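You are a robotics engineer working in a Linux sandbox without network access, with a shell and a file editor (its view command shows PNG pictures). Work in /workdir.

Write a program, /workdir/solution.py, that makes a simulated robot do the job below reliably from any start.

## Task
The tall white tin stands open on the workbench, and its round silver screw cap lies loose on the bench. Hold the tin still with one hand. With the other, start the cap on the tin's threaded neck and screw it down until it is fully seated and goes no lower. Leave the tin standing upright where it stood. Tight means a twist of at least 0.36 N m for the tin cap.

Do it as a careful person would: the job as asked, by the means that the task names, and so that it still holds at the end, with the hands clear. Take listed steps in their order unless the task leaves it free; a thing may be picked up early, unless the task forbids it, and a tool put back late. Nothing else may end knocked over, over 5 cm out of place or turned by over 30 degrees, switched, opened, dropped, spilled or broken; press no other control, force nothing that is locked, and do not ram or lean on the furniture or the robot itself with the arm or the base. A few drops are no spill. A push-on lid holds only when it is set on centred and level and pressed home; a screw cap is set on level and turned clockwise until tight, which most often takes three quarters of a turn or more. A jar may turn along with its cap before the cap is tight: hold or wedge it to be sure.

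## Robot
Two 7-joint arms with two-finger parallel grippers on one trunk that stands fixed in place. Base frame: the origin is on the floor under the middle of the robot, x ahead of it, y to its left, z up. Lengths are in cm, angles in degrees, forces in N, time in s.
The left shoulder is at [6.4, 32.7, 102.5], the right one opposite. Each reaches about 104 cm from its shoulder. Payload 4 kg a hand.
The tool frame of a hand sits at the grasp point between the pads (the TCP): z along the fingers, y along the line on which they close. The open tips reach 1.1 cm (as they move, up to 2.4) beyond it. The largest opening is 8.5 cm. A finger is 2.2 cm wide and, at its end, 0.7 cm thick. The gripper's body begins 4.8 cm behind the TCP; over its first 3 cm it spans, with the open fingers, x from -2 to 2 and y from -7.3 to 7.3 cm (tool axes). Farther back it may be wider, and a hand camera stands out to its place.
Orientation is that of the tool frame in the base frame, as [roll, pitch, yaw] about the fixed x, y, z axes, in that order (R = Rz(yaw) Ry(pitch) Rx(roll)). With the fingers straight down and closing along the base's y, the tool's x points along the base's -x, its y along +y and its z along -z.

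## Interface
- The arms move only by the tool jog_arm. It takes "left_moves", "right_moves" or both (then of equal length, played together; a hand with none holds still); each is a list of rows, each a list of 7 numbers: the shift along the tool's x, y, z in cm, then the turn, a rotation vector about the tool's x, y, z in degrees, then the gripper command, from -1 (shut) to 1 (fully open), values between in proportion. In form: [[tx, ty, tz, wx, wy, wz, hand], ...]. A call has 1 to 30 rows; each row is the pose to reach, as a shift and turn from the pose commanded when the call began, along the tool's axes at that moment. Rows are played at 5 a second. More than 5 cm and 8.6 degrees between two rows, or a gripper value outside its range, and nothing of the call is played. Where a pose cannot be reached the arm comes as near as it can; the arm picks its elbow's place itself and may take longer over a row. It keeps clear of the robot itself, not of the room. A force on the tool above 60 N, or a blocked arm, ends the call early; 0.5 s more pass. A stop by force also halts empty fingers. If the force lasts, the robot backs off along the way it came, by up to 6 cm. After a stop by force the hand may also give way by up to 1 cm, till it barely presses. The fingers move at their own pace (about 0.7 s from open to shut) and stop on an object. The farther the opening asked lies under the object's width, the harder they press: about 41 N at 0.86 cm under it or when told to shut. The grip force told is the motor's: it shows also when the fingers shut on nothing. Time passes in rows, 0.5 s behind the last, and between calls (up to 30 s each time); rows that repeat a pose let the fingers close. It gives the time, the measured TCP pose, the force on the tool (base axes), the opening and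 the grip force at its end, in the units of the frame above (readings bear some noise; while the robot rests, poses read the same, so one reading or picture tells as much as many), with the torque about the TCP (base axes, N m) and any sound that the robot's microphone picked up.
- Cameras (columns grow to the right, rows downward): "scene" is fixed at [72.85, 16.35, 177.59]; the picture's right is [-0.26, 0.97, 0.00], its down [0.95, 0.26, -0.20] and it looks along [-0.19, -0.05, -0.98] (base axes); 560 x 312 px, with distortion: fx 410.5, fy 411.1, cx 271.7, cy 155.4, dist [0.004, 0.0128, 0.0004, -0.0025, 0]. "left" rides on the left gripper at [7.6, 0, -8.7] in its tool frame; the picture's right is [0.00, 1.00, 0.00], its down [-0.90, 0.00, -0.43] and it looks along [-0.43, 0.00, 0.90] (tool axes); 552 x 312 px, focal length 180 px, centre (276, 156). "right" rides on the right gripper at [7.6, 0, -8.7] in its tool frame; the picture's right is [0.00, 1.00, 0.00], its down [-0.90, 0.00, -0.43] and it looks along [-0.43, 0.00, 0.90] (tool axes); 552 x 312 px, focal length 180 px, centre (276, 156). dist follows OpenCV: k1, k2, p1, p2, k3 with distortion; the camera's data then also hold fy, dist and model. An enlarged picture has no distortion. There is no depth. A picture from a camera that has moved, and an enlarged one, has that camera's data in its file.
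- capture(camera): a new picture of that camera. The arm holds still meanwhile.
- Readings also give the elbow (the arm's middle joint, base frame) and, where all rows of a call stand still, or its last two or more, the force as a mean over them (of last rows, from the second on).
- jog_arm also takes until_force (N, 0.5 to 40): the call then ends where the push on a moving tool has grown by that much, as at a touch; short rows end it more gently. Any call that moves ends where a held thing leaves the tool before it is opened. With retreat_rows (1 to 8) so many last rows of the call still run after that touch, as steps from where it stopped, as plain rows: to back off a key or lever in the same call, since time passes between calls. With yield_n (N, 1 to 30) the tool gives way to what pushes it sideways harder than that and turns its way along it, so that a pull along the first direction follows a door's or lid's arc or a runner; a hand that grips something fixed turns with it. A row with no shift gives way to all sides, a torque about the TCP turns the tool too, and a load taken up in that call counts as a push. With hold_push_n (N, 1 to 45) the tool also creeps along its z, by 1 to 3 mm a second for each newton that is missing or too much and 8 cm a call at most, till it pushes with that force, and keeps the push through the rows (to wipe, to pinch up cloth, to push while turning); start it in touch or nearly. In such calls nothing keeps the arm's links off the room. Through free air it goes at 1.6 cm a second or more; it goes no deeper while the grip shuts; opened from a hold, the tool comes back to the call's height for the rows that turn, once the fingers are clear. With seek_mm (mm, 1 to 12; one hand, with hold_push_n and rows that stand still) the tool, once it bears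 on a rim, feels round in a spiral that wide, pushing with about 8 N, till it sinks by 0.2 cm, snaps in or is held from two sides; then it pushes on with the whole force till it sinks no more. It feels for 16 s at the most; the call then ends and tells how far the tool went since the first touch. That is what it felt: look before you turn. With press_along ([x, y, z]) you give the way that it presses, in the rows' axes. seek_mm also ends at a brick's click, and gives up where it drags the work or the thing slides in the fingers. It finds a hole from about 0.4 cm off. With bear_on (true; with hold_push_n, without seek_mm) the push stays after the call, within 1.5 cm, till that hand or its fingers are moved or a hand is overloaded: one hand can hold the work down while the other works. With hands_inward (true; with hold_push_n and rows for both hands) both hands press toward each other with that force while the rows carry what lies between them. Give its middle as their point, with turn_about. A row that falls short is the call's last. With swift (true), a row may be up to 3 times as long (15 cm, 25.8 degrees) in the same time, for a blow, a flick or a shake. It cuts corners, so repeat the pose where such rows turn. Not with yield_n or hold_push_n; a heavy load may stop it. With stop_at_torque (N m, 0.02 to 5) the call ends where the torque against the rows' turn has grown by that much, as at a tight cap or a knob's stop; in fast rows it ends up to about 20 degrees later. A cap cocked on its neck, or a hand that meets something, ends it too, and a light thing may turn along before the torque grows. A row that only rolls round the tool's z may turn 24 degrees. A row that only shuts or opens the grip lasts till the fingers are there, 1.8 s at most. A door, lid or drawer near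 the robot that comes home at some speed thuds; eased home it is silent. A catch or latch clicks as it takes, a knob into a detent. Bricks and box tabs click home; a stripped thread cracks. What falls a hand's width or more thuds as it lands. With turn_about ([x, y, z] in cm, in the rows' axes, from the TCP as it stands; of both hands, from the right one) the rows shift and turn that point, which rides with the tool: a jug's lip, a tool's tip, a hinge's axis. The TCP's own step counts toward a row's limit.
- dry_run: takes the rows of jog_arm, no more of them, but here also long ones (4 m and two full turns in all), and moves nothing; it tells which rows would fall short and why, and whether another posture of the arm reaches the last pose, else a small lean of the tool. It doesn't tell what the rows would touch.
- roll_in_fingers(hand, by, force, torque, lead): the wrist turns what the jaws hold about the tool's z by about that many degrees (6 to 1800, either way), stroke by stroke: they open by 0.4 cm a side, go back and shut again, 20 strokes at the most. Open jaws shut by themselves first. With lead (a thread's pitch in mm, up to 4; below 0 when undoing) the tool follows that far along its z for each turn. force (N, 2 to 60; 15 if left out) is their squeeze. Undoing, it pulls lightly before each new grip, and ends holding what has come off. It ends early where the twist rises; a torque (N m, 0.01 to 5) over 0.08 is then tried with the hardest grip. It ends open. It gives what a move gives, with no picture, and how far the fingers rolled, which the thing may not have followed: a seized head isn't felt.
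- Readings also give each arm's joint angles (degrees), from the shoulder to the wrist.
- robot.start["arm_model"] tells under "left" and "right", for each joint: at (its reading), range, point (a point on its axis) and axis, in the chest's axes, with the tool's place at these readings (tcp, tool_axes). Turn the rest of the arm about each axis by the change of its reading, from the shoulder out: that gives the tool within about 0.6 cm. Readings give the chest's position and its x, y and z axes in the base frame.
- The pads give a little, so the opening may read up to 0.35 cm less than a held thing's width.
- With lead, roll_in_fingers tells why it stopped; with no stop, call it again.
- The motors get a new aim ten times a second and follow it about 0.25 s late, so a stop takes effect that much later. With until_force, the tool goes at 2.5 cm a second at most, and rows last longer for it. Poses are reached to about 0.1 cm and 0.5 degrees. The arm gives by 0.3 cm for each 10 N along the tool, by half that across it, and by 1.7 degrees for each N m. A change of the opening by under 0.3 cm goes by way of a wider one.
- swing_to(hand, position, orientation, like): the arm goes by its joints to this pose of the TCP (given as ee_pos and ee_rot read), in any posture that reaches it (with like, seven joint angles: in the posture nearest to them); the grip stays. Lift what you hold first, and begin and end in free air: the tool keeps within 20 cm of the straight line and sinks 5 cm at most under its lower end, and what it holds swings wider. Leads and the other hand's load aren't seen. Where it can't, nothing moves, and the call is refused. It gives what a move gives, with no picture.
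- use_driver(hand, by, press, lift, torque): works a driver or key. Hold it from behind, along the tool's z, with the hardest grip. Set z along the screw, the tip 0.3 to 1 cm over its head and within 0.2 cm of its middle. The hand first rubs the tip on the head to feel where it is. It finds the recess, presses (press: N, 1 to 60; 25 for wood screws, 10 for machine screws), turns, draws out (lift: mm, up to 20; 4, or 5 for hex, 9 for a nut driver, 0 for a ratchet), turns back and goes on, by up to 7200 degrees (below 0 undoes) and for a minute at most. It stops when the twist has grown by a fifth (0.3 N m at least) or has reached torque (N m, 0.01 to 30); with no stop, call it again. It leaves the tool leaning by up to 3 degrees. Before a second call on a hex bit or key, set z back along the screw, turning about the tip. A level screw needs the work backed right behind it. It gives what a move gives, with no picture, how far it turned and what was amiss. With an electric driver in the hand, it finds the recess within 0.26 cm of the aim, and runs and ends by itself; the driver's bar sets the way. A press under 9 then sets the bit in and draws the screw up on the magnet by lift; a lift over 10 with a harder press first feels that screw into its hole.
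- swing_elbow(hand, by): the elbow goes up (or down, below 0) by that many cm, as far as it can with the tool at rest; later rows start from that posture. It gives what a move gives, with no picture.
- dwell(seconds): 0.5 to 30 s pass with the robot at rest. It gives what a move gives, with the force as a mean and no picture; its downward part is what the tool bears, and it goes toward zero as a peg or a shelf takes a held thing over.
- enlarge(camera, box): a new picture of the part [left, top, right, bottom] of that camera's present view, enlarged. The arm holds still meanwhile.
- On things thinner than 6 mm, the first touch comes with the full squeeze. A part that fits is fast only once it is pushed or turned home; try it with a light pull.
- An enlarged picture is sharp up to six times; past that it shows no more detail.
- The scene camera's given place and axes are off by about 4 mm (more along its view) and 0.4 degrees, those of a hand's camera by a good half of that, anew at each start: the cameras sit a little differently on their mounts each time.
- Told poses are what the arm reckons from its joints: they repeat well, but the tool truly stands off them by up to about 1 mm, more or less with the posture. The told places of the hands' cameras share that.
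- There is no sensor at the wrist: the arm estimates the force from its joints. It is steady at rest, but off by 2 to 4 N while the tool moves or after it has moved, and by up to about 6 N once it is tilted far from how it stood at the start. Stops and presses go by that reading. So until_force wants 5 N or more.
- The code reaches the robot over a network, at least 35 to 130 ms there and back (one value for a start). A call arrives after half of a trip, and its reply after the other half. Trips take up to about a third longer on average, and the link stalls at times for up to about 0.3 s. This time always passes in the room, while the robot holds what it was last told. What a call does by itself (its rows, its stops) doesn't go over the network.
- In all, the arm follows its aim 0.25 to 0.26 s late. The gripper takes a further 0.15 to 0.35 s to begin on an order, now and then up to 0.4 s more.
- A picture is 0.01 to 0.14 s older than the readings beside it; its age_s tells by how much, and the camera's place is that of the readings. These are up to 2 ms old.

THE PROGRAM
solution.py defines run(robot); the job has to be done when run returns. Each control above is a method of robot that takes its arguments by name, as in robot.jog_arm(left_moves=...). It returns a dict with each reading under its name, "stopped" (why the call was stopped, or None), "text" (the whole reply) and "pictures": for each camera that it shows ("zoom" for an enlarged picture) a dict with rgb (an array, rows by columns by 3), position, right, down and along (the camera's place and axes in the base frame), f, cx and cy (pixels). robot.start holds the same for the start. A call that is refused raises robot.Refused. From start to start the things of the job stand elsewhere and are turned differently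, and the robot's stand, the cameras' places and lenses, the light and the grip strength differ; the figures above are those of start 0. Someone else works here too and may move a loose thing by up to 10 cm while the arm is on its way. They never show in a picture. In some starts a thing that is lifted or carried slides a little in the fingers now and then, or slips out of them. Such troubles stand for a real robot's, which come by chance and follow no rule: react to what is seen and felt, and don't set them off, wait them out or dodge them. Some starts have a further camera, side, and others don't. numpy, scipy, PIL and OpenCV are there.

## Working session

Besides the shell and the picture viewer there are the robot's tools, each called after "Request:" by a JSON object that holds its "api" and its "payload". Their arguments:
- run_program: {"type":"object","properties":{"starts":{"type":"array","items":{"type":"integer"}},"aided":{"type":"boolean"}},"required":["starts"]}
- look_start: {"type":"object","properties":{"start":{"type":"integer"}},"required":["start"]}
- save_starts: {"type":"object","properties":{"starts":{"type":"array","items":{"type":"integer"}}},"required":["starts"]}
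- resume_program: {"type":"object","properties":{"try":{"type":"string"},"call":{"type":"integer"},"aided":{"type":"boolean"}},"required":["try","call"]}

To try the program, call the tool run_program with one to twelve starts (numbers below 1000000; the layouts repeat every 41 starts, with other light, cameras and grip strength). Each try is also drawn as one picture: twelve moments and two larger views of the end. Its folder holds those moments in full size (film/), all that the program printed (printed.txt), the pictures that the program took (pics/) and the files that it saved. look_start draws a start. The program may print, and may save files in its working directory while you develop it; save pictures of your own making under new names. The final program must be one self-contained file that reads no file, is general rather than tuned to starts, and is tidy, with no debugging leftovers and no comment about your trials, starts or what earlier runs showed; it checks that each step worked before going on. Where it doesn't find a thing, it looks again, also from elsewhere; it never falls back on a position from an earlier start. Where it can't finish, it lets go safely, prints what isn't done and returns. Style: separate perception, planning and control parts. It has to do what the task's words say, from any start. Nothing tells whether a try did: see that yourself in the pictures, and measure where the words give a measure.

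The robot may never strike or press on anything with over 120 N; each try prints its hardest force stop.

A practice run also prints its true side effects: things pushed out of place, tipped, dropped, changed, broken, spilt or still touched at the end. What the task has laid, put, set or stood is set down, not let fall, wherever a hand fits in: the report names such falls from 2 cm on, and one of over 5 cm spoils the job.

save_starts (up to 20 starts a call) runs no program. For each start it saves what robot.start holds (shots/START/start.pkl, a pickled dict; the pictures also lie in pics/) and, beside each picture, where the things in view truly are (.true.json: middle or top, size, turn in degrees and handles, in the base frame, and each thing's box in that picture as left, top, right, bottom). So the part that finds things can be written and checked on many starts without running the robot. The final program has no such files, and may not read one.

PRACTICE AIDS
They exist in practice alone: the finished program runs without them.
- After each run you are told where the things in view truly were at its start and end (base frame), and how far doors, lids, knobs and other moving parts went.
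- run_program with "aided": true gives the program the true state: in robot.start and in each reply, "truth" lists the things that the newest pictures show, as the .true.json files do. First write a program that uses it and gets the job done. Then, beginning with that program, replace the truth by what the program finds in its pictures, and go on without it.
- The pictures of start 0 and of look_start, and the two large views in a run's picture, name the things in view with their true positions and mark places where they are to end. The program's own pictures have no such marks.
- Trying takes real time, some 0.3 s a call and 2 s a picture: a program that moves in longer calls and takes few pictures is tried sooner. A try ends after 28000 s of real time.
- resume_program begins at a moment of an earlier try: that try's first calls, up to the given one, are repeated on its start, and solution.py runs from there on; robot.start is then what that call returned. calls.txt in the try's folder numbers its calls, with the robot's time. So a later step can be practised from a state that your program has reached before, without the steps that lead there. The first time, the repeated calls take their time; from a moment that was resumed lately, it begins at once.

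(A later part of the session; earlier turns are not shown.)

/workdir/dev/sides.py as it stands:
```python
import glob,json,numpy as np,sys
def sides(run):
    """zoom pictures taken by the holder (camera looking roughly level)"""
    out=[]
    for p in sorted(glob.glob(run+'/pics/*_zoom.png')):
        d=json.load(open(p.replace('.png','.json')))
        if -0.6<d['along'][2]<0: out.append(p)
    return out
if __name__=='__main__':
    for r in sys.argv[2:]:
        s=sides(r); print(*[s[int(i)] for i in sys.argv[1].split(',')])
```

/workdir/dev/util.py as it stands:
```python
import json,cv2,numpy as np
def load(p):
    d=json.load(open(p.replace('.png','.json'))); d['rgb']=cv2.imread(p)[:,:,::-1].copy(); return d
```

```bash
cd /workdir && cat dev/t_scene.py; cat /tmp/side.py | head -60; ls runs/011_start5 runs/011_start5/pics; ls shots/0 shots/0/pics; cat shots/0/pics/*scene*.true.json
```

```text
import sys,pickle,json,time
exec(open('src/a_head.py').read()+open('src/b_percept.py').read())
np.set_printoptions(precision=2,suppress=True,linewidth=170)
for i in range(40):
    s=pickle.load(open(f'shots/{i}/start.pkl','rb'))
    t=json.load(open(f'shots/{i}/pics/000_scene.true.json'))['things'][0]
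    tin=np.array([*t['centre'][:2],94.2]); a=np.radians(t['yaw']+90)
    cap=tin+[-0.5*np.cos(a)+16*np.sin(a),-0.5*np.sin(a)-16*np.cos(a),-14.7]
    v=View(s['pictures']['scene']); t0=time.time()
    c=tin_candidates(v,np.array([60,0,94.]),70)
    m=measure_mouth(v,c[0]) if c else None
    cc=cap_candidates(v,at_height(tin,79.5),50)
    print(i,len(c),[round(level_distance(v.along_ray(p,94.2),tin),1) for p in c],None if m is None else m-tin,'cap',[round(level_distance(p,cap),1) for p in cc],'%.1fs'%(time.time()-t0))
import sys,json,glob,re,time
sys.path.insert(0,'/workdir/dev')
exec(open('/workdir/src/a_head.py').read()+open('/workdir/src/b_percept.py').read())
from util import load
from sides import sides
exec(open('/tmp/side_fn.py').read())
def draw(p,v,rim,r):
    im=cv2.imread(p)
    if r is not None:
        toward=heading(azimuth_of(v.position-rim)); across=np.cross(UP,toward)
        pose=Pose(rim+r.offset*across+r.height*UP,np.column_stack([toward,across,UP])).turned(rim+r.offset*across+r.height*UP,toward,r.tilt)
        pts=[2*heading(a) for a in range(-80,81,10)]+[2*heading(a)+z*UP for a in(-80,80) for z in (0.4,0.8,1.2)]
        for q in v.project(pose.to_base(np.array(pts))): cv2.circle(im,(int(q[0]),int(q[1])),3,(0,255,0),-1)
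    return im
ims=[]
mode=sys.argv[1]
if mode=='t':
  for run in sys.argv[2:]:
    log=json.load(open(run+'/log.json')); P=sides(run)
    for e,p in zip(log,P[1:]):
        v=View(load(p)); rim=np.array(e['rim']); t=time.time(); r=measure_cap_side(v,rim)
        print(p[5:],e['tag'],e.get('u',''),e.get('h',''),e.get('a',''),'| true h %.1f tilt %d |'%(e['truth'][0][0][2]-94.95,e['truth'][0][1]),r and np.round(list(r.__dict__.values()),2),round(time.time()-t,1))
        ims.append(draw(p,v,rim,r))
else:
  for run in sys.argv[2:]:
    rim=np.array([float(x) for x in re.findall(r'DBG tin \[(.*?)\]',open(run+'/printed.txt').read())[-1].split()])
    P=sides(run); out=[]
    for p in [P[0],P[1],P[3],P[-1]]:
        v=View(load(p)); r=measure_cap_side(v,rim); out.append(r and np.round(list(r.__dict__.values()),2).tolist()); ims.append(draw(p,v,rim,r))
    print(run[5:],*out)
ims=[cv2.resize(i,(276,156),interpolation=cv2.INTER_AREA) for i in ims]
while len(ims)%6: ims.append(ims[0]*0)
cv2.imwrite('/tmp/m.png',np.vstack([np.hstack(ims[j:j+6]) for j in range(0,len(ims),6)]))
runs/011_start5:
calls.txt
film
film.png
pics
printed.txt
solution.py
spy.txt

runs/011_start5/pics:
000_left.json
000_left.png
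000_right.json
000_right.png
000_scene.json
000_scene.png
001_scene.json
001_scene.png
002_zoom.json
002_zoom.png
003_zoom.json
003_zoom.png
009_left.json
009_left.png
012_left.json
012_left.png
014_left.json
014_left.png
019_left.json
019_left.png
024_right.json
024_right.png
025_zoom.json
025_zoom.png
028_right.json
028_right.png
029_zoom.json
029_zoom.png
031_right.json
031_right.png
032_zoom.json
032_zoom.png
036_right.json
036_right.png
039_right.json
039_right.png
040_zoom.json
040_zoom.png
047_right.json
047_right.png
048_zoom.json
048_zoom.png
052_zoom.json
052_zoom.png
053_zoom.json
053_zoom.png
057_zoom.json
057_zoom.png
058_zoom.json
058_zoom.png
062_zoom.json
062_zoom.png
078_zoom.json
078_zoom.png
095_zoom.json
095_zoom.png
109_zoom.json
109_zoom.png
124_zoom.json
124_zoom.png
139_zoom.json
139_zoom.png
141_zoom.json
141_zoom.png
147_left.json
147_left.png
shots/0:
pics
start.pkl

shots/0/pics:
000_left.json
000_left.png
000_left.true.json
000_right.json
000_right.png
000_right.true.json
000_scene.json
000_scene.png
000_scene.true.json
{"time_s": 0.0, "things": [{"name": "mould release tin", "centre": [71.1, 13.1, 86.1], "size": [8.4, 8.4, 16.2], "yaw": -45.0, "tilt": 0, "foot_top_z": [78.0, 94.2], "box": [241, 204, 282, 245]}]}
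```

View /workdir/runs/011_start5/film.png

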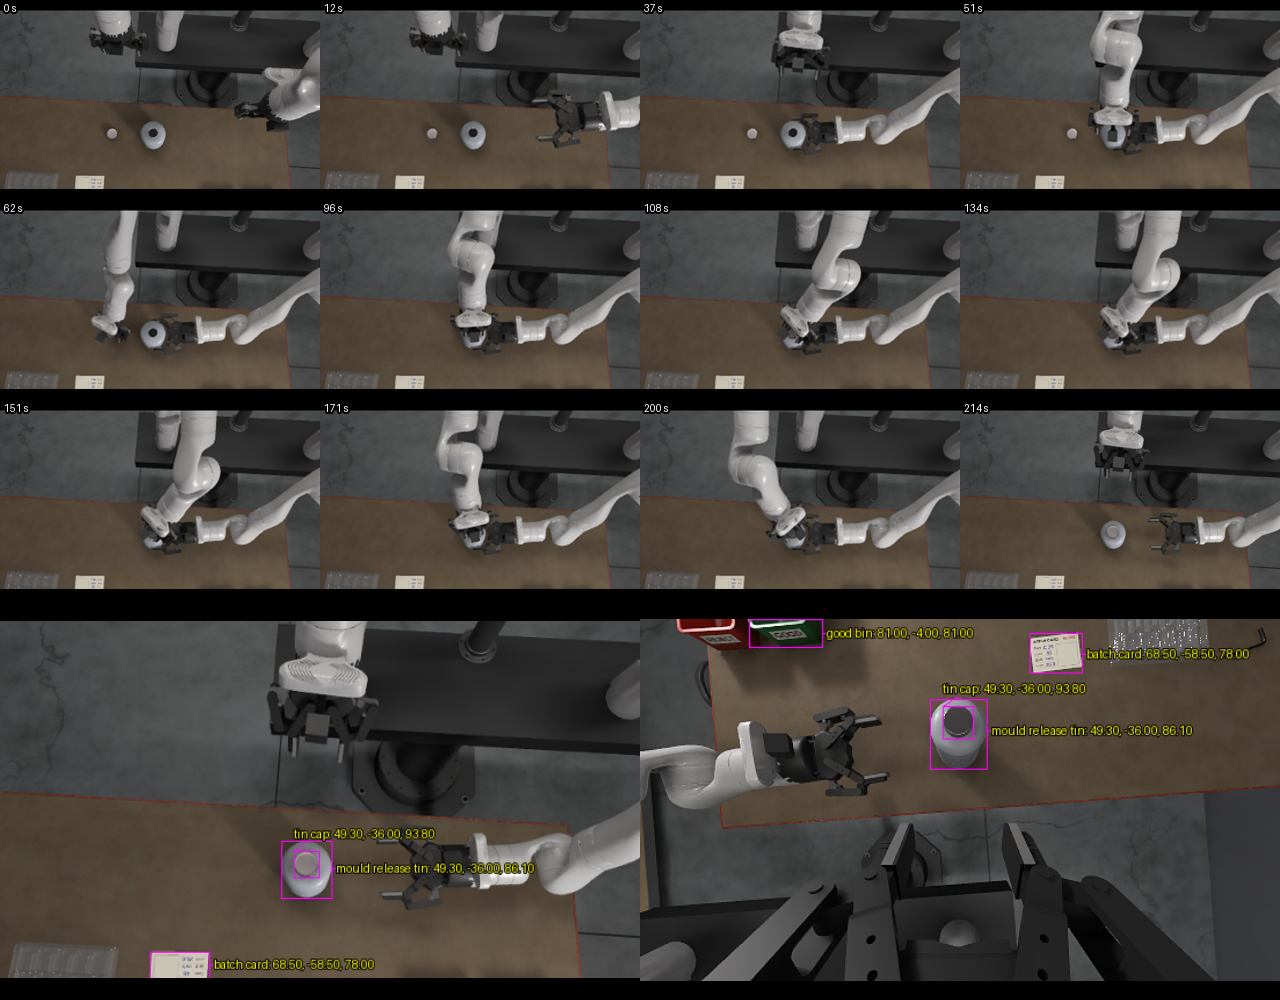

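```bash
cd /workdir && sed -n 49,150p runs/011_start5/spy.txt | cut -c1-420 | grep -v dwell | head -70
```

```text
49 jog_arm {'hold_push_n': 8.0, 'seek_mm': 5.0, 'press_along': [-0.4226182617406994, -1.2854373345073473e-16, 0.9063077870366498]} right 95.6 [49.42, -35.95, 95.94] [179.1, -25.1, 7.3] 4.0 [12.5, 8.8, 23.4, 121.6, -21.7, 27.5, 34.3] [-0.8, -6.0, 8.6] [('mould', [49.3, -36.1, 86.2], -84.0, 1), ('tin c', [49.3, -36.0, 94.2], -59.0, 1)] ['the right tool went since the first touch: [0.0, 0.18, 0.09]']
51 enlarge {'camera': 'left', 'box': [169, 18, 377, 136]}        [('mould', [49.3, -36.1, 86.2], -84.0, 1), ('tin c', [49.4, -36.0, 94.1], -59.0, 1)] ['2.64 times; it has an f, cx and cy of its own']
52 jog_arm {'stop_at_torque': 0.8} right 102.5 [49.45, -36.07, 95.82] [179.9, -25.0, -44.2] 4.0 [50.8, 17.7, 51.8, 115.8, 7.1, 35.7, -51.8] [-1.6, -6.2, 11.0] [('mould', [49.4, -36.1, 86.1], -84.0, 1), ('tin c', [49.4, -36.0, 94.0], -111.0, 1)] []
56 jog_arm {} right 108.2 [49.43, -36.11, 95.81] [-179.7, -24.9, -44.4] 5.4 [50.6, 17.4, 51.8, 116.1, 7.0, 35.5, -51.7] [-1.2, -0.6, 0.3] [('mould', [49.4, -36.1, 86.1], -84.0, 0), ('tin c', [49.4, -36.1, 94.0], -111.0, 0)] []
61 jog_arm {} right 117.0 [49.33, -35.63, 95.38] [-179.6, -25.1, 45.8] 5.4 [-24.1, 16.5, -5.4, 111.9, -30.7, 45.2, 85.6] [-1.8, -0.8, 1.7] [('mould', [49.4, -36.1, 86.1], -83.0, 0), ('tin c', [49.4, -36.1, 94.0], -111.0, 0)] []
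63 jog_arm {} right 119.4 [49.32, -36.06, 95.76] [-179.6, -25.1, 45.8] 5.4 [-24.5, 16.3, -5.2, 111.3, -30.4, 46.2, 85.7] [-0.1, -3.2, -3.5] [('mould', [49.4, -36.1, 86.1], -83.0, 0), ('tin c', [49.4, -36.1, 94.0], -111.0, 0)] []
64 enlarge {'camera': 'left', 'box': [169, 18, 377, 136]}        [('mould', [49.4, -36.1, 86.1], -83.0, 0), ('tin c', [49.4, -36.1, 94.0], -111.0, 0)] ['2.64 times; it has an f, cx and cy of its own']
65 jog_arm {} right 121.3 [49.43, -36.02, 95.75] [-180.0, -24.9, 46.0] 3.97 [-24.2, 16.2, -5.2, 111.3, -30.0, 45.8, 85.3] [-1.1, -1.1, 0.0] [('mould', [49.4, -36.1, 86.1], -84.0, 0), ('tin c', [49.4, -36.1, 94.0], -110.0, 0)] []
66 jog_arm {'stop_at_torque': 0.8} right 127.0 [49.41, -36.16, 95.67] [180.0, -24.9, -44.2] 3.97 [33.3, 14.4, 28.9, 115.6, 20.2, 37.1, -64.9] [2.1, -4.6, 2.7] [('mould', [49.4, -36.1, 86.1], -83.0, 0), ('tin c', [49.4, -36.1, 93.9], 159.0, 0)] []
70 jog_arm {} right 132.4 [49.42, -36.18, 95.66] [179.9, -24.9, -44.3] 5.43 [33.2, 14.5, 28.9, 115.5, 20.1, 37.3, -64.9] [0.1, -3.5, 0.5] [('mould', [49.4, -36.1, 86.1], -83.0, 0), ('tin c', [49.4, -36.1, 93.9], 160.0, 0)] []
75 jog_arm {} right 141.2 [49.32, -35.9, 95.53] [180.0, -24.8, 46.2] 5.43 [-41.8, 18.5, -27.9, 111.1, -19.9, 42.3, 75.8] [-1.8, -1.5, -0.7] [('mould', [49.4, -36.1, 86.1], -83.0, 0), ('tin c', [49.4, -36.1, 93.9], 160.0, 0)] []
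77 jog_arm {} right 143.6 [49.4, -36.03, 95.71] [180.0, -25.2, 45.9] 5.43 [-42.3, 18.4, -28.0, 111.1, -20.5, 42.3, 76.3] [-2.7, -1.5, -1.1] [('mould', [49.4, -36.1, 86.1], -83.0, 0), ('tin c', [49.4, -36.1, 93.9], 160.0, 0)] []
78 enlarge {'camera': 'left', 'box': [169, 18, 377, 136]}        [('mould', [49.4, -36.1, 86.1], -83.0, 0), ('tin c', [49.4, -36.1, 93.9], 160.0, 0)] ['2.64 times; it has an f, cx and cy of its own']
79 jog_arm {} right 145.4 [49.42, -36.06, 95.72] [179.9, -25.2, 45.9] 4.0 [-42.3, 18.4, -28.0, 111.1, -20.5, 42.3, 76.3] [-1.6, -1.8, -1.7] [('mould', [49.4, -36.1, 86.1], -83.0, 0), ('tin c', [49.4, -36.1, 93.9], 160.0, 0)] []
80 jog_arm {'stop_at_torque': 0.8} right 151.2 [49.39, -36.13, 95.64] [179.9, -25.3, -44.4] 4.0 [19.5, 13.7, 11.5, 115.3, 28.1, 39.1, -73.2] [-0.7, -4.4, 1.1] [('mould', [49.4, -36.1, 86.1], -83.0, 0), ('tin c', [49.4, -36.1, 93.8], 69.0, 0)] []
84 jog_arm {} right 156.5 [49.4, -36.11, 95.65] [179.7, -25.2, -44.3] 5.4 [19.5, 13.8, 11.5, 115.1, 28.1, 39.3, -73.2] [0.1, -2.7, 1.0] [('mould', [49.4, -36.1, 86.1], -83.0, 0), ('tin c', [49.4, -36.1, 93.8], 69.0, 0)] []
89 jog_arm {} right 165.3 [49.36, -35.98, 95.52] [-179.8, -25.5, 45.9] 5.4 [-55.4, 22.8, -46.4, 110.9, -8.7, 39.9, 65.3] [-0.8, -2.8, -0.6] [('mould', [49.4, -36.1, 86.1], -83.0, 0), ('tin c', [49.4, -36.1, 93.8], 69.0, 0)] []
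90 enlarge {'camera': 'left', 'box': [169, 18, 377, 136]}        [('mould', [49.4, -36.1, 86.1], -83.0, 0), ('tin c', [49.4, -36.1, 93.8], 69.0, 0)] ['2.64 times; it has an f, cx and cy of its own']
91 jog_arm {} right 167.3 [49.42, -36.02, 95.52] [-179.9, -25.5, 45.8] 3.97 [-55.5, 22.8, -46.3, 110.9, -8.7, 39.8, 65.2] [-1.3, -0.7, -1.1] [('mould', [49.4, -36.1, 86.1], -83.0, 0), ('tin c', [49.4, -36.1, 93.8], 70.0, 0)] []
92 jog_arm {'stop_at_torque': 0.8} right 170.7 [49.46, -36.02, 95.48] [-179.8, -25.5, 15.5] 3.92 [-40.7, 13.0, -33.2, 119.4, -8.2, 26.7, 31.8] [-0.6, -1.1, 1.4] [('mould', [49.3, -36.1, 86.1], -84.0, 0), ('tin c', [49.3, -36.1, 93.8], 42.0, 0)] ['stopped in row 9 (right hand): the torque grew by the amount asked; the commanded pose is now the measured one']
97 jog_arm {} right 176.7 [49.46, -36.02, 95.48] [-179.7, -25.5, 16.1] 5.43 [-41.3, 13.2, -33.6, 119.3, -8.5, 26.9, 32.8] [0.3, -2.4, -1.2] [('mould', [49.3, -36.1, 86.1], -84.0, 0), ('tin c', [49.3, -36.0, 93.8], 41.0, 0)] []
102 jog_arm {} right 183.9 [49.37, -36.04, 95.49] [-180.0, -24.8, 45.6] 5.43 [-53.9, 22.2, -44.6, 110.8, -8.9, 40.2, 65.1] [-1.6, -1.9, -1.5] [('mould', [49.3, -36.0, 86.1], -84.0, 0), ('tin c', [49.3, -36.0, 93.8], 41.0, 0)] []
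103 enlarge {'camera': 'left', 'box': [169, 18, 377, 136]}        [('mould', [49.3, -36.0, 86.1], -84.0, 0), ('tin c', [49.3, -36.0, 93.8], 41.0, 0)] ['2.64 times; it has an f, cx and cy of its own']
104 jog_arm {} right 185.7 [49.35, -36.04, 95.51] [-179.9, -24.8, 45.6] 3.97 [-53.9, 22.2, -44.6, 110.7, -9.0, 40.3, 65.0] [-2.9, -1.7, -1.0] [('mould', [49.3, -36.1, 86.1], -84.0, 0), ('tin c', [49.3, -36.1, 93.8], 41.0, 0)] []
105 jog_arm {'stop_at_torque': 0.8} right 187.9 [49.34, -36.04, 95.49] [-179.7, -24.9, 33.0] 3.97 [-50.4, 18.0, -40.8, 114.9, -11.0, 34.3, 54.1] [-3.0, -0.6, -0.8] [('mould', [49.3, -36.1, 86.1], -85.0, 0), ('tin c', [49.3, -36.1, 93.8], 35.0, 0)] ['stopped in row 5 (right hand): the torque grew by the amount asked; the commanded pose is now the measured one']
110 jog_arm {} right 193.9 [49.36, -36.02, 95.49] [-179.7, -25.0, 33.1] 5.43 [-50.5, 18.0, -40.9, 114.8, -11.1, 34.3, 54.3] [-1.3, -1.6, 0.2] [('mould', [49.3, -36.0, 86.1], -86.0, 0), ('tin c', [49.3, -36.0, 93.8], 35.0, 0)] []
115 jog_arm {} right 200.3 [49.34, -36.03, 95.48] [179.8, -25.0, 45.8] 5.43 [-54.0, 22.0, -44.6, 111.1, -9.3, 39.8, 65.7] [-1.7, -1.6, -0.8] [('mould', [49.3, -36.0, 86.1], -86.0, 0), ('tin c', [49.3, -36.0, 93.8], 35.0, 0)] []
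116 enlarge {'camera': 'left', 'box': [169, 18, 377, 136]}        [('mould', [49.3, -36.0, 86.1], -86.0, 0), ('tin c', [49.3, -36.0, 93.8], 35.0, 0)] ['2.64 times; it has an f, cx and cy of its own']
117 jog_arm {} right 205.3 [35.37, -35.08, 111.84] [179.8, -25.3, -4.0] 5.43 [-38.4, -22.8, -18.6, 114.1, -15.2, 63.5, 19.5] [-0.9, -3.0, -1.5] [('mould', [49.3, -36.0, 86.1], -86.0, 0), ('tin c', [49.3, -36.0, 93.8], 35.0, 0)] []
118 enlarge {'camera': 'left', 'box': [169, 18, 377, 136]}        [('mould', [49.3, -36.0, 86.1], -86.0, 0), ('tin c', [49.3, -36.0, 93.8], 35.0, 0)] ['2.64 times; it has an f, cx and cy of its own']
119 jog_arm {} left 207.2 [49.28, -35.76, 87.52] [-175.7, -90.0, -89.5] 8.53 [37.1, 73.7, -10.5, 77.4, 51.4, -63.2, -15.4] [-1.2, -1.6, -0.1] [('mould', [49.3, -36.0, 86.1], -86.0, 0), ('tin c', [49.3, -36.0, 93.8], 35.0, 0)] []
121 jog_arm {} left 212.2 [49.02, -32.31, 87.45] [-175.9, -90.0, -89.2] 8.53 [34.4, 72.2, -10.2, 83.4, 52.4, -66.8, -12.9] [-1.5, -1.1, 1.1] [('mould', [49.3, -36.0, 86.1], -86.0, 0), ('tin c', [49.3, -36.0, 93.8], 35.0, 0)] []
122 jog_arm {} left 214.1 [48.14, -22.34, 87.55] [-178.8, -90.0, -86.3] 8.53 [26.6, 68.9, -7.6, 97.8, 57.5, -76.8, -7.5] [-1.3, -1.0, 0.6] [('mould', [49.3, -36.0, 86.1], -86.0, 0), ('tin c', [49.3, -36.0, 93.8], 35.0, 0)] []
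123 capture {'camera': 'left'}        [('mould', [49.3, -36.0, 86.1], -86.0, 0), ('tin c', [49.3, -36.0, 93.8], 35.0, 0)] ['taken']
```

```bash
cd /workdir && python3 - <<'EOF'
import pickle
print([i for i in range(40) if 'side' in pickle.load(open(f'shots/{i}/start.pkl','rb'))['pictures']])
s=pickle.load(open('shots/0/start.pkl','rb')); print(list(s.keys())); print({k:(v if k!='rgb' else v.shape) for k,v in s['pictures']['scene'].items()})
EOF
cat runs/013_start5/printed.txt | head -30; cat runs/012_start6/printed.txt | head; grep -h "gave way\|give way\|gives way" -r runs/*/spy.txt | cut -c1-600 | head -3
```

```text
[15]
['stopped', 'text', 'clock', 'left_ee_pos', 'left_ee_rot', 'left_wrist_force', 'left_moment', 'left_grip_width', 'left_grip_force', 'left_joint angles', 'left_elbow', 'right_ee_pos', 'right_ee_rot', 'right_wrist_force', 'right_moment', 'right_grip_width', 'right_grip_force', 'right_joint angles', 'right_elbow', 'chest position', 'chest axes', 'pictures', 'arm_model']
{'position': array([ 72.85,  16.35, 177.59]), 'right': array([-0.2618,  0.9651,  0.    ]), 'down': array([ 0.9463,  0.2567, -0.1965]), 'along': array([-0.1897, -0.0514, -0.9805]), 'f': 410.5, 'cx': 271.7, 'cy': 155.4, 'fy': 411.1, 'dist': array([ 0.004 ,  0.0128,  0.0004, -0.0025,  0.    ]), 'model': 'radial', 'age_s': 0.064, 'rgb': (312, 560, 3)}
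DBG tin [ 49.38 -35.95  94.21] 0.76
hover {'u': 0, 'h': 0, 'a': 0} [([49.3, -36.0, 95.8], 3)]
hover {'u': 0.4, 'h': 0.3, 'a': 6} [([49.6, -36.0, 96.1], 3)]
hover {'u': -0.5, 'h': 0.3, 'a': -8} [([48.9, -36.1, 96.1], 11)]
hover {'u': 0.7, 'h': 0.6, 'a': -15} [([50.2, -35.9, 96.4], 18)]
hover {'u': -0.3, 'h': 0.5, 'a': 14} [([48.7, -36.1, 96.3], 11)]
hover {'u': 0, 'h': -0.3, 'a': 2} [([49.3, -36.1, 95.5], 1)]
held {'a': 7, 'depth': np.float64(0.18)} [([49.2, -36.1, 94.8], 4)]
free {'a': 7} [([49.4, -36.1, 94.1], 0)]
lifted {'w': 4.0} [([49.4, -35.9, 95.7], 0)]
held {'a': -10, 'depth': np.float64(-0.04)} [([49.6, -35.9, 94.9], 10)]
free {'a': -10} [([49.6, -36.0, 94.3], 21)]
lifted {'w': 4.13} [([49.6, -35.9, 96.0], 21)]
held {'a': 15, 'depth': np.float64(1.1)} [([49.3, -36.0, 94.2], 7)]
free {'a': 15} [([49.4, -36.1, 94.1], 0)]
lifted {'w': 3.97} [([49.4, -36.0, 95.7], 0)]
held {'a': -22, 'depth': np.float64(0.39)} [([49.7, -36.0, 94.4], 22)]
free {'a': -22} [([49.6, -35.9, 94.3], 22)]
lifted {'w': 4.13} [([49.6, -36.1, 95.9], 20)]
DBG go right [-0.01  0.01  0.  ] [ 0.1  0.  -0. ]
DBG go right [ 0.    0.01 -0.02] [-0.1 -0.1  0. ]
DBG go right [-0.03 -0.04  0.02] [ 0.1  0.1 -0.1]
```

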